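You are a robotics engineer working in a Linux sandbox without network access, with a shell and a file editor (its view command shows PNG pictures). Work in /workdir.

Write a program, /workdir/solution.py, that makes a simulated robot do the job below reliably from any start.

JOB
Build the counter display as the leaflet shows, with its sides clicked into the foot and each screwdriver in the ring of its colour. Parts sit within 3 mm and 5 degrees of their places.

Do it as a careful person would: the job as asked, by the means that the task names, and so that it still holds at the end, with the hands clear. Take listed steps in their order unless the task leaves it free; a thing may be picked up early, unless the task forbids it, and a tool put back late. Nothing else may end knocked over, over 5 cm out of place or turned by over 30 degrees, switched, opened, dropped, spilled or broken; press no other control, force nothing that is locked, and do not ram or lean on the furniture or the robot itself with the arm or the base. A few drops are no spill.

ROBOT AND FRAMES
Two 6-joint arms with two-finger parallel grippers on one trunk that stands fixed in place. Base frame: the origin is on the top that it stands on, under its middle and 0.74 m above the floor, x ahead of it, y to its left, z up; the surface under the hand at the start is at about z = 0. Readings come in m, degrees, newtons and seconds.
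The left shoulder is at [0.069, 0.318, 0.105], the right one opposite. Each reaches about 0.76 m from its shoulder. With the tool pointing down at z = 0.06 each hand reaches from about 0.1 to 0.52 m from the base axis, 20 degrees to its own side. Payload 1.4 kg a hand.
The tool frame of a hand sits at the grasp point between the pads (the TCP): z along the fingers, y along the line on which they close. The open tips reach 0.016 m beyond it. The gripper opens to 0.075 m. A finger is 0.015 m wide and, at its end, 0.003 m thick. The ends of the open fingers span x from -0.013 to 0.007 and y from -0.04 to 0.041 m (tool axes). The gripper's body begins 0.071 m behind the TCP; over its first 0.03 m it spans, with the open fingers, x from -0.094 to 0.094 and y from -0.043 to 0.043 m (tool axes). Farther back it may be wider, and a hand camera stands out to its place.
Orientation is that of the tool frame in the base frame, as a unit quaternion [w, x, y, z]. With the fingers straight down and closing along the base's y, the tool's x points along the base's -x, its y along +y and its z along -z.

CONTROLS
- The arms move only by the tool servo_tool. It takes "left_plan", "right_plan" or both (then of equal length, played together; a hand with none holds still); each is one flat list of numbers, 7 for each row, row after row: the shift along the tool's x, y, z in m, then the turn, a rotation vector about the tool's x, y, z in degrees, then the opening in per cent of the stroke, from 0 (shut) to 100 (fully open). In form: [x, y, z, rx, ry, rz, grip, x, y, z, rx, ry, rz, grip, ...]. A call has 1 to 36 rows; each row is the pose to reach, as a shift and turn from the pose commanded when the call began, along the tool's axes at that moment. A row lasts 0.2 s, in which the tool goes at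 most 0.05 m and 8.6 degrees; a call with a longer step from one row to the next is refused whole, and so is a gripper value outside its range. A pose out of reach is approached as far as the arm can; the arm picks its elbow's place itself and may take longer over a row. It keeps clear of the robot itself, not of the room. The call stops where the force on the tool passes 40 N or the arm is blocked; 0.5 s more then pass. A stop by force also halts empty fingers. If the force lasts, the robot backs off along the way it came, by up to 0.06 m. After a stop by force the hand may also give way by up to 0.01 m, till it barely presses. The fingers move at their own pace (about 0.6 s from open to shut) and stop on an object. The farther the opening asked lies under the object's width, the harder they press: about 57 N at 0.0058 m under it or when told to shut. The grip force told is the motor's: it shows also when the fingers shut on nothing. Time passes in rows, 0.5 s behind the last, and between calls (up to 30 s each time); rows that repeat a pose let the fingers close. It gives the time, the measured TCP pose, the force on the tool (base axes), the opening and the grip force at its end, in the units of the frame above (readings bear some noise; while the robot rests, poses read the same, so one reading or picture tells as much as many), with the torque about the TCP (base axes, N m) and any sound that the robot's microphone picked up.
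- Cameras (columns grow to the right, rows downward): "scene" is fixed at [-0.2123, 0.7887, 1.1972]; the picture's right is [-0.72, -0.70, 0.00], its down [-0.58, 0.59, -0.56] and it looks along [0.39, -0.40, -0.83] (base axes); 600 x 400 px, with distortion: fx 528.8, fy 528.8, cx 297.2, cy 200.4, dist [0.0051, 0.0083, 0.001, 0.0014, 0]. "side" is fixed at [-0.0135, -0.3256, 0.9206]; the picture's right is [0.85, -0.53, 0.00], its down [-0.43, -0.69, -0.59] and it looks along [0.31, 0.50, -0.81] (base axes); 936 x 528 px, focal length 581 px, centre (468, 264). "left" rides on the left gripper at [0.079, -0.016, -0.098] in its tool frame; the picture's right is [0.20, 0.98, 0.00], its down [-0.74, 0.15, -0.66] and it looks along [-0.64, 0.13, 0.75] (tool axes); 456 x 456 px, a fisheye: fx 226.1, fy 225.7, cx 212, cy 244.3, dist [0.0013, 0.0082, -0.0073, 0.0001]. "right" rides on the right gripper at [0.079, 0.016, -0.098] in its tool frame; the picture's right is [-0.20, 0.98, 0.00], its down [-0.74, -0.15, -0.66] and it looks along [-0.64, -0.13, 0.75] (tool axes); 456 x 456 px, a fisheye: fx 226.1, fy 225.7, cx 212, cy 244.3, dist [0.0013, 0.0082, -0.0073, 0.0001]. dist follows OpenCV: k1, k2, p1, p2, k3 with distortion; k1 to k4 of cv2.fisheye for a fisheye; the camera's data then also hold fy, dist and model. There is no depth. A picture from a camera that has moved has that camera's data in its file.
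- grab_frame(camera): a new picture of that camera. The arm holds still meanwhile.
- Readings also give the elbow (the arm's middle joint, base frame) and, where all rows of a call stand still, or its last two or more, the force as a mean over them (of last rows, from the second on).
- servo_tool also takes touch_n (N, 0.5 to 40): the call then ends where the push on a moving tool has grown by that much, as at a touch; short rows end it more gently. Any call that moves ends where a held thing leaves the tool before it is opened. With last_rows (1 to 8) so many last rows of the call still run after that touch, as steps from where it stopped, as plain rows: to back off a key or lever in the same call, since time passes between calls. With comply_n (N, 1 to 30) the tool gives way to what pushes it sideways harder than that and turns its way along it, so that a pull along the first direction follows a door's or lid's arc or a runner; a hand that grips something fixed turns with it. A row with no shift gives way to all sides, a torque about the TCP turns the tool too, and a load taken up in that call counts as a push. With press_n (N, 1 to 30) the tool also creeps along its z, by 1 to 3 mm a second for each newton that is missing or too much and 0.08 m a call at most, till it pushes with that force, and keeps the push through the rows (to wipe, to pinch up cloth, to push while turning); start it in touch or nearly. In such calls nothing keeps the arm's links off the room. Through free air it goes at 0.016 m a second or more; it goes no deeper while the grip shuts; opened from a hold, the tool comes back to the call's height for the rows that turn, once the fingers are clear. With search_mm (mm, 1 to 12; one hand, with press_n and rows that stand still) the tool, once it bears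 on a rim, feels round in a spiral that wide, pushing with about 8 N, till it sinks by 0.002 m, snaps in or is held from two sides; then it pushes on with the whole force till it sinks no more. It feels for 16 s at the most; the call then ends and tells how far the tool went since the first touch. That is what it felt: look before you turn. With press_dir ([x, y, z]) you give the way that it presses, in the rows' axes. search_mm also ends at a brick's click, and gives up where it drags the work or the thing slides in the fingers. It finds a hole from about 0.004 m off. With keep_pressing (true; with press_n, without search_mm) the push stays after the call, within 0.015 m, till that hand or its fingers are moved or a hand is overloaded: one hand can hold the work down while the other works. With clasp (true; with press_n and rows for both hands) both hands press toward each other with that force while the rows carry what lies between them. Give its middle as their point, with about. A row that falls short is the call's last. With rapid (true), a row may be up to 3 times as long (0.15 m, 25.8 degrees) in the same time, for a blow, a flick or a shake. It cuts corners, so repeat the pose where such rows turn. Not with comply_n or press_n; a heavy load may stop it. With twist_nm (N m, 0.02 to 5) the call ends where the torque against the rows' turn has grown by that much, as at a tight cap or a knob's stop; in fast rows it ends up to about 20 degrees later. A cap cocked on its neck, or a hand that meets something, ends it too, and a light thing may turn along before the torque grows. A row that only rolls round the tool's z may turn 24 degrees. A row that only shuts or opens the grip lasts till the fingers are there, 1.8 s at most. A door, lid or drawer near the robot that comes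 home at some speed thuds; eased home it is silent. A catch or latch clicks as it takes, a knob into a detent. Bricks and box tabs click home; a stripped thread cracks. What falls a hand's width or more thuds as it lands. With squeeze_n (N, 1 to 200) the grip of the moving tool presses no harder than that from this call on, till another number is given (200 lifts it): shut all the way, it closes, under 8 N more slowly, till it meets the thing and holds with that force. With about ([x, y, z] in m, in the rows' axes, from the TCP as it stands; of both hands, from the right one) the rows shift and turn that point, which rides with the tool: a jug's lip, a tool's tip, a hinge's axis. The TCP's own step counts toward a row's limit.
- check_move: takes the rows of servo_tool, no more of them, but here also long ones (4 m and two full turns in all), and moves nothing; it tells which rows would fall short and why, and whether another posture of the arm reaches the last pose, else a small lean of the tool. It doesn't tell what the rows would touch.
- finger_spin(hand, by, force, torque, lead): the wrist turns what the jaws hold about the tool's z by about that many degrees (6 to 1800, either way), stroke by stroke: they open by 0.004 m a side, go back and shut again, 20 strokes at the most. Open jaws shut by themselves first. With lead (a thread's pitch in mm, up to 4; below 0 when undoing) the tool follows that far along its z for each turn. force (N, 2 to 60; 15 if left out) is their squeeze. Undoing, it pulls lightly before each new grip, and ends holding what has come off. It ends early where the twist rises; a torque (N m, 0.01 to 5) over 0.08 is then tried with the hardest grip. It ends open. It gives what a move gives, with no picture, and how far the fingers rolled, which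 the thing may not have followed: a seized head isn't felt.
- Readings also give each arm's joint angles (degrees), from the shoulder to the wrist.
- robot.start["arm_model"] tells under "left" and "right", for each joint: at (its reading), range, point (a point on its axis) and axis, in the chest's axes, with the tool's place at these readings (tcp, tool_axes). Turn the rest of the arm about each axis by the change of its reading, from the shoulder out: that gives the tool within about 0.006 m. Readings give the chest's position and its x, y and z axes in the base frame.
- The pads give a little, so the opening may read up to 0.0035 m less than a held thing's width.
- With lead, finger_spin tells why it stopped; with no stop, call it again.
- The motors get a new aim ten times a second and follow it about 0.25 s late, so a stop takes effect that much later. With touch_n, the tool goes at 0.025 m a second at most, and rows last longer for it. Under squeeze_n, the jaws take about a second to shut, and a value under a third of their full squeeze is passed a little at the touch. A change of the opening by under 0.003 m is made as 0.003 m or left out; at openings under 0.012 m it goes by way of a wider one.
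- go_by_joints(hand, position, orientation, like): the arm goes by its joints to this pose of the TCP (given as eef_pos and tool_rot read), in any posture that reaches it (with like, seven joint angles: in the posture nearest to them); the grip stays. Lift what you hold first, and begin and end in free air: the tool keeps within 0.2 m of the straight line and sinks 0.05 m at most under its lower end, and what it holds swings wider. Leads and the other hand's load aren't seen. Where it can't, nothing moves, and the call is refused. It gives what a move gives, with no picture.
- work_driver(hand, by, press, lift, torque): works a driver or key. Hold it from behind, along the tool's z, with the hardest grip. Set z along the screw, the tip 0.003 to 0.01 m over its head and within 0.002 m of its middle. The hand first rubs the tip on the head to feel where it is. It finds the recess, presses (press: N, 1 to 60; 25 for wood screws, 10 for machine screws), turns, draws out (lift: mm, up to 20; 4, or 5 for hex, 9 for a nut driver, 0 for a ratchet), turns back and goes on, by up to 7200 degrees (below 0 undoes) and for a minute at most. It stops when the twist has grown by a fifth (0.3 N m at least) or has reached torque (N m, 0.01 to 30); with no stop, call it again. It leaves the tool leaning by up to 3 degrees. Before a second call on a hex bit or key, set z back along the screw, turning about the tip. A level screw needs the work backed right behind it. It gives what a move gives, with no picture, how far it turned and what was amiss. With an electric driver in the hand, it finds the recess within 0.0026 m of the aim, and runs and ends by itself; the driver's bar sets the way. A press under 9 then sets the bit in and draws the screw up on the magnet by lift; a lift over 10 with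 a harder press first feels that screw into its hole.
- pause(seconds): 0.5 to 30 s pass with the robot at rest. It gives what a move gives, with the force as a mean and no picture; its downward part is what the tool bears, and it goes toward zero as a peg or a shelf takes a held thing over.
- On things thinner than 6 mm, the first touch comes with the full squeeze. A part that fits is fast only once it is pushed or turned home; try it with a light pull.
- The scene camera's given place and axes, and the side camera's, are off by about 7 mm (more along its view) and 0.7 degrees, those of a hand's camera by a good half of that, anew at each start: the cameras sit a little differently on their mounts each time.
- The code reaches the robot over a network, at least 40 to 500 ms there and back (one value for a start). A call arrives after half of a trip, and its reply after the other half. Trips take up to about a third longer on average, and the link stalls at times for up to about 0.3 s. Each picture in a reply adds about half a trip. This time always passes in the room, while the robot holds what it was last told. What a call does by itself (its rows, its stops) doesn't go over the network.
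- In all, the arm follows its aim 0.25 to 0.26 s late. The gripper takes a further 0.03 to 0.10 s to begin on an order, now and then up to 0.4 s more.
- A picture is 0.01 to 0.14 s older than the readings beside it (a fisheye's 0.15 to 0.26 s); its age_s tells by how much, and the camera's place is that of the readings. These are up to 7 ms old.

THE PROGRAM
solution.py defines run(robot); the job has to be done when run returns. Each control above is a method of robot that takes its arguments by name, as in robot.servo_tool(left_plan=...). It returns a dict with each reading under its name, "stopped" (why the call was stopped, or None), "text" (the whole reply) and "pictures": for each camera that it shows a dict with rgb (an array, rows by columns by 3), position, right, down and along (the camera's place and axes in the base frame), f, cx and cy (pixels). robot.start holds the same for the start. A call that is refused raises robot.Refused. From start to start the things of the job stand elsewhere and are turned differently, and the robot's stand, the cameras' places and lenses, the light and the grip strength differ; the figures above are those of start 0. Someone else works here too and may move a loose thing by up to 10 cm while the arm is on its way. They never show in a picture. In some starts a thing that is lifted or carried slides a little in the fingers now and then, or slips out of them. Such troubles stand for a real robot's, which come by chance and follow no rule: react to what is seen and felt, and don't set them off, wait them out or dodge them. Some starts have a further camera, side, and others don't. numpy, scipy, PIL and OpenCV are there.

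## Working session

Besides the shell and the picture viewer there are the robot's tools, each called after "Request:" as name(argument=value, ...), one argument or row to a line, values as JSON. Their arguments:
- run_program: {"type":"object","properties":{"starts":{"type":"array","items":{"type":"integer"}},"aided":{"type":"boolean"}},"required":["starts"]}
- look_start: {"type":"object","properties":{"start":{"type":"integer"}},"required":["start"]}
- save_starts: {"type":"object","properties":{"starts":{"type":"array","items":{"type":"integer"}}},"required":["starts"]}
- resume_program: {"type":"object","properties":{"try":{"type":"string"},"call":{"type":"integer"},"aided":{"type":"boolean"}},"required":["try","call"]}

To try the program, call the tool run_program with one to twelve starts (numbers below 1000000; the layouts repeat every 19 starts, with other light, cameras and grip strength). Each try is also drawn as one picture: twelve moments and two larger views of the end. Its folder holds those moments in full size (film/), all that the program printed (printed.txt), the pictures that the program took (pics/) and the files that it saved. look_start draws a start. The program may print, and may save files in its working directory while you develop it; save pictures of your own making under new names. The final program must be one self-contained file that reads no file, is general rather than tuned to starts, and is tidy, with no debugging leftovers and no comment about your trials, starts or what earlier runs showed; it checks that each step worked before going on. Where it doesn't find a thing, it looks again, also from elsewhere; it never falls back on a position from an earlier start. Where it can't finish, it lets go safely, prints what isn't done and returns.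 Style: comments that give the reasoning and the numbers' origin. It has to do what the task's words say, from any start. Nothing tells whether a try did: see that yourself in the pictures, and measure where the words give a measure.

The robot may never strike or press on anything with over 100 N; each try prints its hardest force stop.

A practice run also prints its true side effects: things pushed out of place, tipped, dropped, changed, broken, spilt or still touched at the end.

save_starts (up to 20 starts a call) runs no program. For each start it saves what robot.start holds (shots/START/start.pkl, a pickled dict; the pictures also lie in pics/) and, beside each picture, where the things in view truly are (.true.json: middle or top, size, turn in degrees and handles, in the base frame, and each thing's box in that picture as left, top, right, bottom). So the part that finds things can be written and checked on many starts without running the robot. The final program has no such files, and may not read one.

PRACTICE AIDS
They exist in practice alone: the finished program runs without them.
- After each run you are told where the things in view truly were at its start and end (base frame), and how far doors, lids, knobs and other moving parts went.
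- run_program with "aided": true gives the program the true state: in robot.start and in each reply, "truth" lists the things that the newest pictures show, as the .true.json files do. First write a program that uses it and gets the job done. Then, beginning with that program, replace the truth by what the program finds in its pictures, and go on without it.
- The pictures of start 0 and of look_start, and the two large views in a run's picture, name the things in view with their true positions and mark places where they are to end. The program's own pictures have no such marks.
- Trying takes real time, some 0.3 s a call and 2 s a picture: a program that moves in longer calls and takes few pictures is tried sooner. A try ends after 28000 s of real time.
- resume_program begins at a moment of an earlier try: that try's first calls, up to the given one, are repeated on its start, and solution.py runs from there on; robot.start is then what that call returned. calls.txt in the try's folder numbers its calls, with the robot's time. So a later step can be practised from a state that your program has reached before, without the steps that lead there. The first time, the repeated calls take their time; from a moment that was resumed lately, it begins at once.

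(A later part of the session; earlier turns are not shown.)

Request:
run_program(
  starts=[156,139,140,141,142,143,144,145,146,147,148,149],
)

```text
start 156: the program ran to its end; ended at 1108 s after 500 calls; force stops 0; side effects: none; picture: runs/060_start156/film.png
truly, at the start (base frame, m): display foot middle [0.337, 0.365, 0.013], turned -85.0 degrees; display sign middle [0.243, 0.029, 0.06], turned -7.0 degrees; green stubby screwdriver middle [0.167, 0.582, 0.013], turned -6.0 degrees; orange stubby screwdriver middle [0.208, 0.696, 0.013], turned 11.0 degrees; two-hole rail middle [0.176, 0.378, 0.007], turned -92.0 degrees; red screwdriver middle [0.369, 0.622, 0.013], turned 92.0 degrees; blue screwdriver middle [0.46, 0.696, 0.013], turned 85.0 degrees; yellow screwdriver middle [0.371, 0.556, 0.013], turned 80.0 degrees; three-hole rail middle [0.465, 0.365, 0.007], turned -90.0 degrees; stepped display side middle [0.219, 0.172, 0.101], turned -97.0 degrees; stepped display side middle [0.211, 0.103, 0.101], turned -97.0 degrees; clear model cover middle [0.425, -0.17, 0.012], turned -90.0 degrees; wide bronze bush middle [0.27, -0.25, 0.005], turned -90.0 degrees; ratchet model base middle [0.325, -0.42, 0.037], turned -90.0 degrees; toothed ratchet wheel middle [0.275, -0.16, 0.025], turned -90.0 degrees; model leaflet middle [0.624, -0.42, 0.133], turned -90.0 degrees
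truly, at the end (base frame, m): display foot middle [0.337, 0.365, 0.013], turned -85.0 degrees; display sign middle [0.387, 0.369, 0.216], turned -85.0 degrees; green stubby screwdriver middle [0.297, 0.399, 0.098], turned -96.0 degrees; orange stubby screwdriver middle [0.304, 0.324, 0.098], turned -118.0 degrees; two-hole rail middle [0.3, 0.361, 0.081], turned -85.0 degrees; red screwdriver middle [0.342, 0.438, 0.136], turned -114.0 degrees; blue screwdriver middle [0.349, 0.367, 0.136], turned -122.0 degrees; yellow screwdriver middle [0.356, 0.295, 0.136], turned -43.0 degrees; three-hole rail middle [0.349, 0.366, 0.129], turned -85.0 degrees; stepped display side middle [0.327, 0.474, 0.102], turned -84.0 degrees; stepped display side middle [0.348, 0.255, 0.102], turned -84.0 degrees; ratchet model base middle [0.325, -0.42, 0.037], turned -90.0 degrees; green model pawl middle [0.317, -0.623, 0.011], turned -82.0 degrees; wide bronze bush middle [0.27, -0.25, 0.005], turned -90.0 degrees; red model pawl middle [0.323, -0.733, 0.011], turned -98.0 degrees; toothed ratchet wheel middle [0.275, -0.16, 0.025], turned -90.0 degrees
truly, parts that move: brown mailer right inner wall turns from 90 (shut) to 0 (open) degrees: -0 at the start, -0 to -0 on the way, -0 at the end
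[179] The display is built.

start 139: the program ran to its end; ended at 1226 s after 544 calls; force stops 0; side effects: none; picture: runs/060_start139/film.png
truly, at the start (base frame, m): display foot middle [0.359, 0.34, 0.013], turned -89.0 degrees; display sign middle [0.338, 0.008, 0.06], turned -12.0 degrees; green stubby screwdriver middle [0.127, 0.471, 0.013], turned -30.0 degrees; orange stubby screwdriver middle [0.134, 0.679, 0.013], turned 31.0 degrees; two-hole rail middle [0.232, 0.379, 0.007], turned 91.0 degrees; red screwdriver middle [0.413, 0.619, 0.013], turned 84.0 degrees; blue screwdriver middle [0.417, 0.708, 0.013], turned 101.0 degrees; yellow screwdriver middle [0.38, 0.532, 0.013], turned 84.0 degrees; three-hole rail middle [0.468, 0.344, 0.007], turned -90.0 degrees; stepped display side middle [0.329, 0.153, 0.101], turned -102.0 degrees; stepped display side middle [0.314, 0.085, 0.101], turned -102.0 degrees; clear model cover middle [0.425, -0.17, 0.012], turned -90.0 degrees; wide bronze bush middle [0.27, -0.25, 0.005], turned -90.0 degrees; ratchet model base middle [0.325, -0.42, 0.037], turned -90.0 degrees; toothed ratchet wheel middle [0.275, -0.16, 0.025], turned -90.0 degrees; display leaflet middle [0.624, 0.365, 0.133], turned -90.0 degrees
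truly, at the end (base frame, m): display foot middle [0.359, 0.34, 0.013], turned -89.0 degrees; display sign middle [0.409, 0.34, 0.216], turned -89.0 degrees; green stubby screwdriver middle [0.32, 0.379, 0.098], turned -111.0 degrees; orange stubby screwdriver middle [0.321, 0.302, 0.098], turned -122.0 degrees; two-hole rail middle [0.32, 0.34, 0.081], turned -89.0 degrees; red screwdriver middle [0.371, 0.412, 0.136], turned -123.0 degrees; blue screwdriver middle [0.372, 0.34, 0.136], turned -131.0 degrees; yellow screwdriver middle [0.371, 0.268, 0.136], turned -76.0 degrees; three-hole rail middle [0.371, 0.34, 0.129], turned -89.0 degrees; stepped display side middle [0.358, 0.45, 0.102], turned -89.0 degrees; stepped display side middle [0.36, 0.23, 0.102], turned -89.0 degrees; ratchet model base middle [0.325, -0.42, 0.037], turned -90.0 degrees; green model pawl middle [0.317, -0.623, 0.011], turned -82.0 degrees; wide bronze bush middle [0.27, -0.25, 0.005], turned -90.0 degrees; red model pawl middle [0.323, -0.733, 0.011], turned -98.0 degrees; toothed ratchet wheel middle [0.275, -0.16, 0.025], turned -90.0 degrees
truly, parts that move: brown mailer right inner wall turns from 90 (shut) to 0 (open) degrees: -0 at the start, -0 to -0 on the way, -0 at the end
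[197] The display is built.

start 140: the program ran to its end; ended at 1232 s after 540 calls; force stops 0; side effects: none; picture: runs/060_start140/film.png
truly, at the start (base frame, m): display foot middle [0.313, -0.057, 0.013], turned -85.0 degrees; display sign middle [0.329, -0.392, 0.06], turned 3.0 degrees; green stubby screwdriver middle [0.199, 0.163, 0.013], turned -29.0 degrees; orange stubby screwdriver middle [0.208, 0.284, 0.013], turned -14.0 degrees; two-hole rail middle [0.12, -0.043, 0.007], turned -93.0 degrees; red screwdriver middle [0.371, 0.212, 0.013], turned 92.0 degrees; blue screwdriver middle [0.486, 0.292, 0.013], turned 98.0 degrees; yellow screwdriver middle [0.371, 0.161, 0.013], turned 89.0 degrees; three-hole rail middle [0.457, -0.016, 0.007], turned -85.0 degrees; stepped display side middle [0.283, -0.255, 0.101], turned -87.0 degrees; stepped display side middle [0.286, -0.324, 0.101], turned -87.0 degrees; slotted panel rest middle [0.326, -0.322, 0.013], turned -87.0 degrees; yellow selector cam middle [0.265, -0.473, 0.029], turned -20.0 degrees; green grease tin middle [0.395, 0.52, 0.008], turned -90.0 degrees; yellow bit holder carton middle [0.245, 0.51, 0.008], turned 5.0 degrees; clear model cover middle [0.425, -0.57, 0.012], turned -90.0 degrees
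truly, at the end (base frame, m): display foot middle [0.249, -0.023, 0.013], turned -85.0 degrees; display sign middle [0.299, -0.018, 0.216], turned 95.0 degrees; green stubby screwdriver middle [0.208, 0.011, 0.098], turned -137.0 degrees; orange stubby screwdriver middle [0.214, -0.065, 0.098], turned -148.0 degrees; two-hole rail middle [0.211, -0.026, 0.081], turned -85.0 degrees; red screwdriver middle [0.253, 0.049, 0.136], turned -36.0 degrees; blue screwdriver middle [0.262, -0.022, 0.136], turned -163.0 degrees; yellow screwdriver middle [0.268, -0.092, 0.136], turned -69.0 degrees; three-hole rail middle [0.261, -0.022, 0.129], turned -85.0 degrees; stepped display side middle [0.239, 0.087, 0.102], turned -85.0 degrees; stepped display side middle [0.259, -0.132, 0.102], turned -85.0 degrees; yellow selector cam middle [0.265, -0.473, 0.029], turned -20.0 degrees; toothed ratchet wheel middle [0.275, -0.56, 0.025], turned -90.0 degrees; yellow bit holder carton middle [0.245, 0.51, 0.008], turned 5.0 degrees; brown mailer right inner wall middle [0.25, 0.629, 0.002], turned to -0.0 degrees (shut 90.0, open 0.0); slotted panel rest middle [0.326, -0.322, 0.013], turned -87.0 degrees
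truly, parts that move: brown mailer right inner wall turns from 90 (shut) to 0 (open) degrees: -0 at the start, -0 to -0 on the way, -0 at the end; brown mailer right wall top turns from 90 (shut) to 0 (open) degrees: -0 at the start, -0 to -0 on the way, -0 at the end; brown mailer right front ear turns from 90 (shut) to 0 (open) degrees: -0 at the start, -0 to -0 on the way, -0 at the end; brown mailer right outer wall turns from 90 (shut) to 0 (open) degrees: -0 at the start, -0 to -0 on the way, -0 at the end
[52] install: the right arm was stopped: stopped in row 7 (right hand): the held thing left the tool; the commanded pose is now the measured one
[73] install: the left arm was stopped: stopped in row 6 (left hand): the held thing left the tool; the commanded pose is now the measured one
[91] install: the right arm was held up 49 mm from its aim
[191] The display is built.

start 141: the program ran to its end; ended at 2821 s after 1084 calls; force stops 0; side effects: none; picture: runs/060_start141/film.png
truly, at the start (base frame, m): display foot middle [0.324, 0.364, 0.013], turned -83.0 degrees; display sign middle [0.317, 0.031, 0.06], turned 9.0 degrees; green stubby screwdriver middle [0.227, 0.57, 0.013], turned -10.0 degrees; orange stubby screwdriver middle [0.234, 0.697, 0.013], turned 5.0 degrees; two-hole rail middle [0.092, 0.485, 0.007], turned -66.0 degrees; red screwdriver middle [0.387, 0.621, 0.013], turned 98.0 degrees; blue screwdriver middle [0.373, 0.704, 0.013], turned 93.0 degrees; yellow screwdriver middle [0.386, 0.554, 0.013], turned 95.0 degrees; three-hole rail middle [0.46, 0.356, 0.007], turned -84.0 degrees; stepped display side middle [0.256, 0.163, 0.101], turned -81.0 degrees; stepped display side middle [0.266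, 0.094, 0.101], turned -81.0 degrees; clear model cover middle [0.425, -0.17, 0.012], turned -90.0 degrees; wide bronze bush middle [0.27, -0.25, 0.005], turned -90.0 degrees; ratchet model base middle [0.325, -0.42, 0.037], turned -90.0 degrees; display leaflet middle [0.611, 0.328, 0.133], turned -92.0 degrees; toothed ratchet wheel middle [0.275, -0.16, 0.025], turned -90.0 degrees
truly, at the end (base frame, m): display foot middle [0.268, 0.368, 0.013], turned -81.0 degrees; display sign middle [0.318, 0.376, 0.216], turned -81.0 degrees; green stubby screwdriver middle [0.239, 0.146, 0.038], turned 85.0 degrees; orange stubby screwdriver middle [0.235, 0.323, 0.098], turned -45.0 degrees; two-hole rail middle [0.23, 0.362, 0.081], turned -81.0 degrees; red screwdriver middle [0.268, 0.442, 0.136], turned -93.0 degrees; blue screwdriver middle [0.281, 0.369, 0.136], turned -106.0 degrees; yellow screwdriver middle [0.292, 0.3, 0.136], turned -122.0 degrees; three-hole rail middle [0.28, 0.37, 0.129], turned -81.0 degrees; stepped display side middle [0.251, 0.477, 0.102], turned -81.0 degrees; stepped display side middle [0.285, 0.259, 0.102], turned -81.0 degrees; ratchet model base middle [0.325, -0.42, 0.037], turned -90.0 degrees; green model pawl middle [0.317, -0.623, 0.011], turned -82.0 degrees; wide bronze bush middle [0.27, -0.25, 0.005], turned -90.0 degrees; red model pawl middle [0.323, -0.733, 0.011], turned -98.0 degrees; toothed ratchet wheel middle [0.275, -0.16, 0.025], turned -90.0 degrees
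truly, parts that move: brown mailer right inner wall turns from 90 (shut) to 0 (open) degrees: -0 at the start, -0 to -0 on the way, -0 at the end
[219] install: found no hold that brings the green driver to its place
[246] install: found no hold that brings the green driver to its place
[270] install: found no hold that brings the green driver to its place
[295] install: found no hold that brings the green driver to its place
[298] install: the green driver is not where it was
[312] install: the green driver is nowhere to be seen
[326] install: the green driver is nowhere to be seen
[340] install: the green driver is nowhere to be seen
[340] Not done: green driver

start 142: the program ran to its end; ended at 1207 s after 552 calls; force stops 0; side effects: none; picture: runs/060_start142/film.png
truly, at the start (base frame, m): display foot middle [0.309, -0.05, 0.013], turned -82.0 degrees; display sign middle [0.335, -0.399, 0.06], turned 3.0 degrees; green stubby screwdriver middle [0.236, 0.167, 0.013], turned -5.0 degrees; orange stubby screwdriver middle [0.157, 0.2, 0.013], turned 30.0 degrees; two-hole rail middle [0.131, -0.006, 0.007], turned -73.0 degrees; red screwdriver middle [0.396, 0.214, 0.013], turned 85.0 degrees; blue screwdriver middle [0.391, 0.29, 0.013], turned 98.0 degrees; yellow screwdriver middle [0.401, 0.143, 0.013], turned 90.0 degrees; three-hole rail middle [0.452, -0.04, 0.007], turned -89.0 degrees; stepped display side middle [0.288, -0.261, 0.101], turned -87.0 degrees; stepped display side middle [0.292, -0.331, 0.101], turned -87.0 degrees; slotted panel rest middle [0.332, -0.329, 0.013], turned -87.0 degrees; yellow selector cam middle [0.265, -0.473, 0.029], turned -20.0 degrees; green grease tin middle [0.395, 0.52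, 0.008], turned -90.0 degrees; yellow bit holder carton middle [0.245, 0.51, 0.008], turned 5.0 degrees; clear model cover middle [0.425, -0.57, 0.012], turned -90.0 degrees
truly, at the end (base frame, m): display foot middle [0.309, -0.05, 0.013], turned -82.0 degrees; display sign middle [0.359, -0.043, 0.216], turned 98.0 degrees; green stubby screwdriver middle [0.266, -0.018, 0.098], turned -113.0 degrees; orange stubby screwdriver middle [0.276, -0.093, 0.098], turned -70.0 degrees; two-hole rail middle [0.271, -0.055, 0.081], turned -82.0 degrees; red screwdriver middle [0.31, 0.024, 0.136], turned -85.0 degrees; blue screwdriver middle [0.321, -0.048, 0.136], turned -83.0 degrees; yellow screwdriver middle [0.33, -0.12, 0.136], turned -149.0 degrees; three-hole rail middle [0.321, -0.048, 0.129], turned -82.0 degrees; stepped display side middle [0.295, 0.059, 0.102], turned -82.0 degrees; stepped display side middle [0.324, -0.159, 0.102], turned -82.0 degrees; yellow selector cam middle [0.265, -0.473, 0.029], turned -20.0 degrees; yellow bit holder carton middle [0.245, 0.51, 0.008], turned 5.0 degrees; toothed ratchet wheel middle [0.275, -0.56, 0.025], turned -90.0 degrees; brown mailer right inner wall middle [0.25, 0.629, 0.002], turned to -0.0 degrees (shut 90.0, open 0.0); brown mailer right wall top middle [0.25, 0.66, 0.002], turned to -0.0 degrees (shut 90.0, open 0.0)
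truly, parts that move: brown mailer right inner wall turns from 90 (shut) to 0 (open) degrees: -0 at the start, -0 to -0 on the way, -0 at the end; brown mailer right wall top turns from 90 (shut) to 0 (open) degrees: -0 at the start, -0 to -0 on the way, -0 at the end; brown mailer right outer wall turns from 90 (shut) to 0 (open) degrees: -0 at the start, -0 to -0 on the way, -0 at the end; brown mailer right front ear turns from 90 (shut) to 0 (open) degrees: -0 at the start, -0 to -0 on the way, -0 at the end
[200] The display is built.

start 143: the program ran to its end; ended at 1151 s after 461 calls; force stops 0; side effects: none; picture: runs/060_start143/film.png
truly, at the start (base frame, m): display foot middle [0.295, 0.165, 0.013], turned -90.0 degrees; display sign middle [0.323, -0.206, 0.06], turned 0.0 degrees; green stubby screwdriver middle [0.178, 0.378, 0.013], turned -4.0 degrees; orange stubby screwdriver middle [0.181, 0.497, 0.013], turned -3.0 degrees; two-hole rail middle [0.159, 0.177, 0.007], turned -96.0 degrees; red screwdriver middle [0.321, 0.411, 0.013], turned 95.0 degrees; blue screwdriver middle [0.42, 0.497, 0.013], turned 80.0 degrees; yellow screwdriver middle [0.325, 0.355, 0.013], turned 91.0 degrees; three-hole rail middle [0.401, 0.129, 0.007], turned 88.0 degrees; stepped display side middle [0.283, -0.066, 0.101], turned -90.0 degrees; stepped display side middle [0.283, -0.136, 0.101], turned -90.0 degrees; yellow bit holder carton middle [0.195, 0.71, 0.008], turned 5.0 degrees; clear model cover middle [0.375, -0.37, 0.012], turned -90.0 degrees; green grease tin middle [0.345, 0.72, 0.008], turned -90.0 degrees; slotted panel rest middle [0.323, -0.136, 0.013], turned -90.0 degrees; yellow selector cam middle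 [0.215, -0.273, 0.029], turned -20.0 degrees
truly, at the end (base frame, m): display foot middle [0.295, 0.165, 0.013], turned -90.0 degrees; display sign middle [0.345, 0.165, 0.216], turned 90.0 degrees; green stubby screwdriver middle [0.256, 0.203, 0.098], turned -83.0 degrees; orange stubby screwdriver middle [0.257, 0.127, 0.098], turned -161.0 degrees; two-hole rail middle [0.257, 0.165, 0.081], turned -90.0 degrees; red screwdriver middle [0.307, 0.238, 0.136], turned -145.0 degrees; blue screwdriver middle [0.307, 0.166, 0.136], turned -68.0 degrees; yellow screwdriver middle [0.308, 0.093, 0.136], turned -80.0 degrees; three-hole rail middle [0.307, 0.165, 0.129], turned -90.0 degrees; stepped display side middle [0.295, 0.275, 0.102], turned -90.0 degrees; stepped display side middle [0.295, 0.055, 0.102], turned -90.0 degrees; wide bronze bush middle [0.22, -0.45, 0.005], turned -90.0 degrees; toothed ratchet wheel middle [0.225, -0.36, 0.025], turned -90.0 degrees; ratchet model base middle [0.275, -0.62, 0.037], turned -90.0 degrees; yellow bit holder carton middle [0.195, 0.71, 0.008], turned 5.0 degrees; clear model cover middle [0.375, -0.37, 0.012], turned -90.0 degrees
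truly, parts that move: brown mailer right inner wall turns from 90 (shut) to 0 (open) degrees: -0 at the start, -0 to -0 on the way, -0 at the end
[172] The display is built.

start 144: the program ran to its end; ended at 420 s after 173 calls; force stops 0; side effects: none; picture: runs/060_start144/film.png
truly, at the start (base frame, m): display foot middle [0.319, -0.048, 0.013], turned -72.0 degrees; display sign middle [0.362, -0.384, 0.06], turned -2.0 degrees; green stubby screwdriver middle [0.156, 0.169, 0.013], turned -15.0 degrees; orange stubby screwdriver middle [0.251, 0.27, 0.013], turned -29.0 degrees; two-hole rail middle [0.153, -0.036, 0.007], turned 102.0 degrees; red screwdriver middle [0.404, 0.225, 0.013], turned 94.0 degrees; blue screwdriver middle [0.459, 0.312, 0.013], turned 81.0 degrees; yellow screwdriver middle [0.37, 0.164, 0.013], turned 90.0 degrees; three-hole rail middle [0.47, -0.008, 0.007], turned -89.0 degrees; stepped display side middle [0.326, -0.237, 0.101], turned -92.0 degrees; stepped display side middle [0.323, -0.313, 0.101], turned -92.0 degrees; slotted panel rest middle [0.364, -0.315, 0.013], turned -92.0 degrees; yellow selector cam middle [0.265, -0.473, 0.029], turned -20.0 degrees; green grease tin middle [0.395, 0.52, 0.008], turned -90.0 degrees; yellow bit holder carton middle [0.245, 0.51, 0.008], turned 5.0 degrees; clear model cover middle [0.425, -0.57, 0.012], turned -90.0 degrees
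truly, at the end (base frame, m): display foot middle [0.319, -0.048, 0.013], turned -72.0 degrees; display sign middle [0.361, -0.385, 0.06], turned -2.0 degrees; green stubby screwdriver middle [0.156, 0.169, 0.013], turned -15.0 degrees; orange stubby screwdriver middle [0.251, 0.27, 0.013], turned -29.0 degrees; two-hole rail middle [0.101, -0.079, 0.007], turned 100.0 degrees; red screwdriver middle [0.404, 0.225, 0.013], turned 94.0 degrees; blue screwdriver middle [0.459, 0.312, 0.013], turned 81.0 degrees; yellow screwdriver middle [0.37, 0.164, 0.013], turned 90.0 degrees; three-hole rail middle [0.33, -0.044, 0.129], turned -72.0 degrees; stepped display side middle [0.285, 0.057, 0.102], turned -73.0 degrees; stepped display side middle [0.352, -0.153, 0.102], turned -72.0 degrees; yellow selector cam middle [0.265, -0.473, 0.029], turned -20.0 degrees; yellow bit holder carton middle [0.245, 0.51, 0.008], turned 5.0 degrees; toothed ratchet wheel middle [0.275, -0.56, 0.025], turned -90.0 degrees; brown mailer right inner wall middle [0.25, 0.629, 0.002], turned to -0.0 degrees (shut 90.0, open 0.0); brown mailer right wall top middle [0.25, 0.66, 0.002], turned to -0.0 degrees (shut 90.0, open 0.0)
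truly, parts that move: brown mailer right inner wall turns from 90 (shut) to 0 (open) degrees: -0 at the start, -0 to -0 on the way, -0 at the end; brown mailer right wall top turns from 90 (shut) to 0 (open) degrees: -0 at the start, -0 to -0 on the way, -0 at the end; brown mailer right front ear turns from 90 (shut) to 0 (open) degrees: -0 at the start, -0 to -0 on the way, -0 at the end; brown mailer right outer wall turns from 90 (shut) to 0 (open) degrees: -0 at the start, -0 to -0 on the way, -0 at the end
[65] install: no hand can take the two-hole rail where it is
[65] install: no hand can take the two-hole rail where it is
[65] install: no hand can take the two-hole rail where it is
[65] install: no hand can take the two-hole rail where it is
[65] install: no hand can take the two-hole rail where it is
[65] install: no hand can take the two-hole rail where it is
[65] install: no hand can take the two-hole rail where it is
[65] install: no hand can take the two-hole rail where it is
[65] Not done: two-hole rail, sign, yellow driver, blue driver, red driver, orange driver, green driver

start 145: the program ran to its end; ended at 1370 s after 605 calls; force stops 1, the hardest at 40 N; side effects: none; picture: runs/060_start145/film.png
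truly, at the start (base frame, m): display foot middle [0.336, 0.272, 0.013], turned -82.0 degrees; display sign middle [0.243, -0.081, 0.06], turned 0.0 degrees; green stubby screwdriver middle [0.13, 0.425, 0.013], turned -23.0 degrees; orange stubby screwdriver middle [0.193, 0.544, 0.013], turned 19.0 degrees; two-hole rail middle [0.202, 0.238, 0.007], turned -89.0 degrees; red screwdriver middle [0.376, 0.531, 0.013], turned 89.0 degrees; blue screwdriver middle [0.393, 0.589, 0.013], turned 85.0 degrees; yellow screwdriver middle [0.405, 0.468, 0.013], turned 95.0 degrees; three-hole rail middle [0.471, 0.24, 0.007], turned -89.0 degrees; stepped display side middle [0.203, 0.059, 0.101], turned -90.0 degrees; stepped display side middle [0.203, -0.011, 0.101], turned -90.0 degrees; clear model cover middle [0.425, -0.27, 0.012], turned -90.0 degrees; toothed ratchet wheel middle [0.275, -0.26, 0.025], turned -90.0 degrees; wide bronze bush middle [0.27, -0.35, 0.005], turned -90.0 degrees; yellow selector cam middle [0.265, -0.173, 0.029], turned -20.0 degrees; display leaflet middle [0.616, 0.215, 0.133], turned -89.0 degrees
truly, at the end (base frame, m): display foot middle [0.336, 0.272, 0.013], turned -82.0 degrees; display sign middle [0.386, 0.276, 0.216], turned -83.0 degrees; green stubby screwdriver middle [0.294, 0.304, 0.098], turned -122.0 degrees; orange stubby screwdriver middle [0.302, 0.23, 0.098], turned -75.0 degrees; two-hole rail middle [0.298, 0.267, 0.081], turned -83.0 degrees; red screwdriver middle [0.339, 0.344, 0.136], turned -109.0 degrees; blue screwdriver middle [0.349, 0.274, 0.136], turned -53.0 degrees; yellow screwdriver middle [0.358, 0.201, 0.136], turned -61.0 degrees; three-hole rail middle [0.348, 0.273, 0.129], turned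 -83.0 degrees; stepped display side middle [0.321, 0.381, 0.102], turned -82.0 degrees; stepped display side middle [0.35, 0.163, 0.102], turned -82.0 degrees; ratchet model base middle [0.325, -0.52, 0.037], turned -90.0 degrees; wide bronze bush middle [0.27, -0.35, 0.005], turned -90.0 degrees; toothed ratchet wheel middle [0.275, -0.26, 0.025], turned -90.0 degrees; green model pawl middle [0.317, -0.723, 0.011], turned -82.0 degrees; clear model cover middle [0.425, -0.27, 0.012], turned -90.0 degrees
truly, parts that move: brown mailer right inner wall turns from 90 (shut) to 0 (open) degrees: -0 at the start, -0 to -0 on the way, -0 at the end
[147] install: the red driver jams
[155] install: the red driver jams
[155] install: the left arm was held up 69 mm from its aim
[155] install: the left arm was held up 32 mm from its aim
[159] install: the left arm was held up 13 mm from its aim
[159] install: the left arm was held up 87 mm from its aim
[159] install: the left arm was stopped: stopped in row 4 (left hand): the force on the tool passed its limit at 40 N (the readings are from after the stop); the commanded pose
[205] The display is built.

start 146: the program ran to its end; ended at 1117 s after 471 calls; force stops 0; side effects: none; picture: runs/060_start146/film.png
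truly, at the start (base frame, m): display foot middle [0.326, 0.246, 0.013], turned -90.0 degrees; display sign middle [0.303, -0.102, 0.06], turned 3.0 degrees; green stubby screwdriver middle [0.181, 0.433, 0.013], turned 3.0 degrees; orange stubby screwdriver middle [0.167, 0.562, 0.013], turned -15.0 degrees; two-hole rail middle [0.176, 0.23, 0.007], turned -78.0 degrees; red screwdriver middle [0.366, 0.51, 0.013], turned 90.0 degrees; blue screwdriver middle [0.461, 0.584, 0.013], turned 104.0 degrees; yellow screwdriver middle [0.372, 0.438, 0.013], turned 94.0 degrees; three-hole rail middle [0.452, 0.267, 0.007], turned 91.0 degrees; stepped display side middle [0.254, 0.035, 0.101], turned -87.0 degrees; stepped display side middle [0.258, -0.035, 0.101], turned -87.0 degrees; clear model cover middle [0.425, -0.27, 0.012], turned -90.0 degrees; toothed ratchet wheel middle [0.275, -0.26, 0.025], turned -90.0 degrees; wide bronze bush middle [0.27, -0.35, 0.005], turned -90.0 degrees; yellow selector cam middle [0.265, -0.173, 0.029], turned -20.0 degrees; yellow bit holder carton middle [0.245, 0.81, 0.008], turned 5.0 degrees
truly, at the end (base frame, m): display foot middle [0.326, 0.246, 0.013], turned -90.0 degrees; display sign middle [0.377, 0.245, 0.216], turned -90.0 degrees; green stubby screwdriver middle [0.288, 0.283, 0.098], turned -61.0 degrees; orange stubby screwdriver middle [0.289, 0.207, 0.098], turned -81.0 degrees; two-hole rail middle [0.288, 0.246, 0.081], turned -90.0 degrees; red screwdriver middle [0.337, 0.318, 0.136], turned -130.0 degrees; blue screwdriver middle [0.338, 0.247, 0.136], turned -128.0 degrees; yellow screwdriver middle [0.338, 0.175, 0.136], turned -84.0 degrees; three-hole rail middle [0.338, 0.247, 0.129],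 turned -90.0 degrees; stepped display side middle [0.326, 0.356, 0.102], turned -90.0 degrees; stepped display side middle [0.327, 0.136, 0.102], turned -90.0 degrees; ratchet model base middle [0.325, -0.52, 0.037], turned -90.0 degrees; wide bronze bush middle [0.27, -0.35, 0.005], turned -90.0 degrees; toothed ratchet wheel middle [0.275, -0.26, 0.025], turned -90.0 degrees; green model pawl middle [0.317, -0.723, 0.011], turned -82.0 degrees; clear model cover middle [0.425, -0.27, 0.012], turned -90.0 degrees
[175] The display is built.

start 147: the program ran to its end; ended at 1254 s after 511 calls; force stops 0; side effects: none; picture: runs/060_start147/film.png
truly, at the start (base frame, m): display foot middle [0.351, 0.12, 0.013], turned -92.0 degrees; display sign middle [0.309, -0.253, 0.06], turned 3.0 degrees; green stubby screwdriver middle [0.208, 0.296, 0.013], turned -17.0 degrees; orange stubby screwdriver middle [0.132, 0.444, 0.013], turned 3.0 degrees; two-hole rail middle [0.208, 0.092, 0.007], turned -76.0 degrees; red screwdriver middle [0.382, 0.372, 0.013], turned 93.0 degrees; blue screwdriver middle [0.375, 0.449, 0.013], turned 100.0 degrees; yellow screwdriver middle [0.382, 0.321, 0.013], turned 91.0 degrees; three-hole rail middle [0.465, 0.115, 0.007], turned -90.0 degrees; stepped display side middle [0.261, -0.116, 0.101], turned -87.0 degrees; stepped display side middle [0.265, -0.186, 0.101], turned -87.0 degrees; yellow selector cam middle [0.265, -0.323, 0.029], turned -20.0 degrees; clear model cover middle [0.425, -0.42, 0.012], turned -90.0 degrees; slotted panel rest middle [0.305, -0.183, 0.013], turned -87.0 degrees; toothed ratchet wheel middle [0.275, -0.41, 0.025], turned -90.0 degrees; display leaflet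 middle [0.603, 0.138, 0.133], turned -89.0 degrees
truly, at the end (base frame, m): display foot middle [0.351, 0.12, 0.013], turned -92.0 degrees; display sign middle [0.401, 0.119, 0.216], turned 88.0 degrees; green stubby screwdriver middle [0.314, 0.16, 0.098], turned -93.0 degrees; orange stubby screwdriver middle [0.312, 0.084, 0.098], turned -129.0 degrees; two-hole rail middle [0.313, 0.122, 0.081], turned -92.0 degrees; red screwdriver middle [0.367, 0.191, 0.136], turned -161.0 degrees; blue screwdriver middle [0.364, 0.12, 0.136], turned -63.0 degrees; yellow screwdriver middle [0.362, 0.049, 0.136], turned -73.0 degrees; three-hole rail middle [0.364, 0.12, 0.129], turned -92.0 degrees; stepped display side middle [0.354, 0.23, 0.102], turned -92.0 degrees; stepped display side middle [0.348, 0.01, 0.102], turned -92.0 degrees; wide bronze bush middle [0.27, -0.5, 0.005], turned -90.0 degrees; toothed ratchet wheel middle [0.275, -0.41, 0.025], turned -90.0 degrees; yellow selector cam middle [0.265, -0.323, 0.029], turned -20.0 degrees; clear model cover middle [0.425, -0.42, 0.012], turned -90.0 degrees; ratchet model base middle [0.325, -0.67, 0.037], turned -90.0 degrees
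truly, parts that move: brown mailer right inner wall turns from 90 (shut) to 0 (open) degrees: -0 at the start, -0 to -0 on the way, -0 at the end; brown mailer right wall top turns from 90 (shut) to 0 (open) degrees: -0 at the start, -0 to -0 on the way, -0 at the end
[196] The display is built.

start 148: the program ran to its end; ended at 1182 s after 510 calls; force stops 0; side effects: none; picture: runs/060_start148/film.png
truly, at the start (base frame, m): display foot middle [0.331, 0.259, 0.013], turned -95.0 degrees; display sign middle [0.325, -0.119, 0.06], turned -1.0 degrees; green stubby screwdriver middle [0.153, 0.468, 0.013], turned -18.0 degrees; orange stubby screwdriver middle [0.23, 0.577, 0.013], turned -8.0 degrees; two-hole rail middle [0.196, 0.218, 0.007], turned -81.0 degrees; red screwdriver middle [0.384, 0.523, 0.013], turned 94.0 degrees; blue screwdriver middle [0.415, 0.61, 0.013], turned 85.0 degrees; yellow screwdriver middle [0.385, 0.454, 0.013], turned 88.0 degrees; three-hole rail middle [0.458, 0.198, 0.007], turned -89.0 degrees; stepped display side middle [0.287, 0.021, 0.101], turned -91.0 degrees; stepped display side middle [0.286, -0.049, 0.101], turned -91.0 degrees; clear model cover middle [0.425, -0.27, 0.012], turned -90.0 degrees; toothed ratchet wheel middle [0.275, -0.26, 0.025], turned -90.0 degrees; wide bronze bush middle [0.27, -0.35, 0.005], turned -90.0 degrees; yellow selector cam middle [0.265, -0.173, 0.029], turned -20.0 degrees; yellow bit holder carton middle [0.245, 0.81, 0.008], turned 5.0 degrees
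truly, at the end (base frame, m): display foot middle [0.331, 0.259, 0.013], turned -95.0 degrees; display sign middle [0.381, 0.254, 0.216], turned -95.0 degrees; green stubby screwdriver middle [0.299, 0.3, 0.098], turned -127.0 degrees; orange stubby screwdriver middle [0.29, 0.224, 0.098], turned -63.0 degrees; two-hole rail middle [0.294, 0.262, 0.081], turned -95.0 degrees; red screwdriver middle [0.351, 0.33, 0.136], turned -118.0 degrees; blue screwdriver middle [0.343, 0.257, 0.136], turned -145.0 degrees; yellow screwdriver middle [0.337, 0.185, 0.136], turned -154.0 degrees; three-hole rail middle [0.344, 0.257, 0.129], turned -95.0 degrees; stepped display side middle [0.342, 0.368, 0.102], turned -95.0 degrees; stepped display side middle [0.321, 0.149, 0.102], turned -95.0 degrees; ratchet model base middle [0.325, -0.52, 0.037], turned -90.0 degrees; wide bronze bush middle [0.27, -0.35, 0.005], turned -90.0 degrees; toothed ratchet wheel middle [0.275, -0.26, 0.025], turned -90.0 degrees; green model pawl middle [0.317, -0.723, 0.011], turned -82.0 degrees; clear model cover middle [0.425, -0.27, 0.012], turned -90.0 degrees
truly, parts that move: brown mailer right inner wall turns from 90 (shut) to 0 (open) degrees: -0 at the start, -0 to -0 on the way, -0 at the end
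[174] install: the right arm was held up 377 mm from its aim
[190] The display is built.

start 149: the program ran to its end; ended at 1164 s after 528 calls; force stops 0; side effects: none; picture: runs/060_start149/film.png
truly, at the start (base frame, m): display foot middle [0.35, 0.343, 0.013], turned -94.0 degrees; display sign middle [0.367, 0.009, 0.06], turned 12.0 degrees; green stubby screwdriver middle [0.194, 0.553, 0.013], turned -10.0 degrees; orange stubby screwdriver middle [0.148, 0.678, 0.013], turned -13.0 degrees; two-hole rail middle [0.202, 0.347, 0.007], turned -75.0 degrees; red screwdriver middle [0.381, 0.617, 0.013], turned 88.0 degrees; blue screwdriver middle [0.383, 0.672, 0.013], turned 92.0 degrees; yellow screwdriver middle [0.369, 0.539, 0.013], turned 95.0 degrees; three-hole rail middle [0.478, 0.36, 0.007], turned -94.0 degrees; stepped display side middle [0.298, 0.137, 0.101], turned -78.0 degrees; stepped display side middle [0.313, 0.069, 0.101], turned -78.0 degrees; clear model cover middle [0.425, -0.17, 0.012], turned -90.0 degrees; wide bronze bush middle [0.27, -0.25, 0.005], turned -90.0 degrees; ratchet model base middle [0.325, -0.42, 0.037], turned -90.0 degrees; toothed ratchet wheel middle [0.275, -0.16, 0.025], turned -90.0 degrees; display leaflet middle [0.624, 0.365, 0.133], turned -90.0 degrees
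truly, at the end (base frame, m): display foot middle [0.35, 0.343, 0.013], turned -94.0 degrees; display sign middle [0.4, 0.339, 0.216], turned -94.0 degrees; green stubby screwdriver middle [0.313, 0.382, 0.098], turned -94.0 degrees; orange stubby screwdriver middle [0.308, 0.308, 0.098], turned -124.0 degrees; two-hole rail middle [0.312, 0.345, 0.081], turned -94.0 degrees; red screwdriver middle [0.368, 0.414, 0.136], turned -121.0 degrees; blue screwdriver middle [0.363, 0.343, 0.136], turned -131.0 degrees; yellow screwdriver middle [0.358, 0.27, 0.136], turned -141.0 degrees; three-hole rail middle [0.362, 0.342, 0.129], turned -94.0 degrees; stepped display side middle [0.357, 0.453, 0.102], turned -94.0 degrees; stepped display side middle [0.343, 0.233, 0.102], turned -93.0 degrees; ratchet model base middle [0.325, -0.42, 0.037], turned -90.0 degrees; green model pawl middle [0.317, -0.623, 0.011], turned -82.0 degrees; wide bronze bush middle [0.27, -0.25, 0.005], turned -90.0 degrees; red model pawl middle [0.323, -0.733, 0.011], turned -98.0 degrees; toothed ratchet wheel middle [0.275, -0.16, 0.025], turned -90.0 degrees
truly, parts that move: brown mailer right inner wall turns from 90 (shut) to 0 (open) degrees: -0 at the start, -0 to -0 on the way, -0 at the end
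[93] install: the sign jams
[199] The display is built.
```

```bash
cd /workdir; ls; ls runs | tail -30; wc -l src/*
```

```text
__pycache__
dev
pics
runs
shots
solution.py
src
start0
v
056_start121
056_start122
056_start123
056_start124
057_start132
058_start125
059_start126
059_start127
059_start128
059_start129
059_start130
059_start131
059_start133
059_start134
059_start135
059_start136
059_start137
059_start138
060_start139
060_start140
060_start141
060_start142
060_start143
060_start144
060_start145
060_start146
060_start147
060_start148
060_start149
060_start156
   185 src/a_geometry.py
   270 src/b_shapes.py
   689 src/c_vision.py
   139 src/d_planner.py
   213 src/e_robot.py
   337 src/f_grasps.py
   220 src/g_handling.py
   423 src/h_job.py
  2476 total
```

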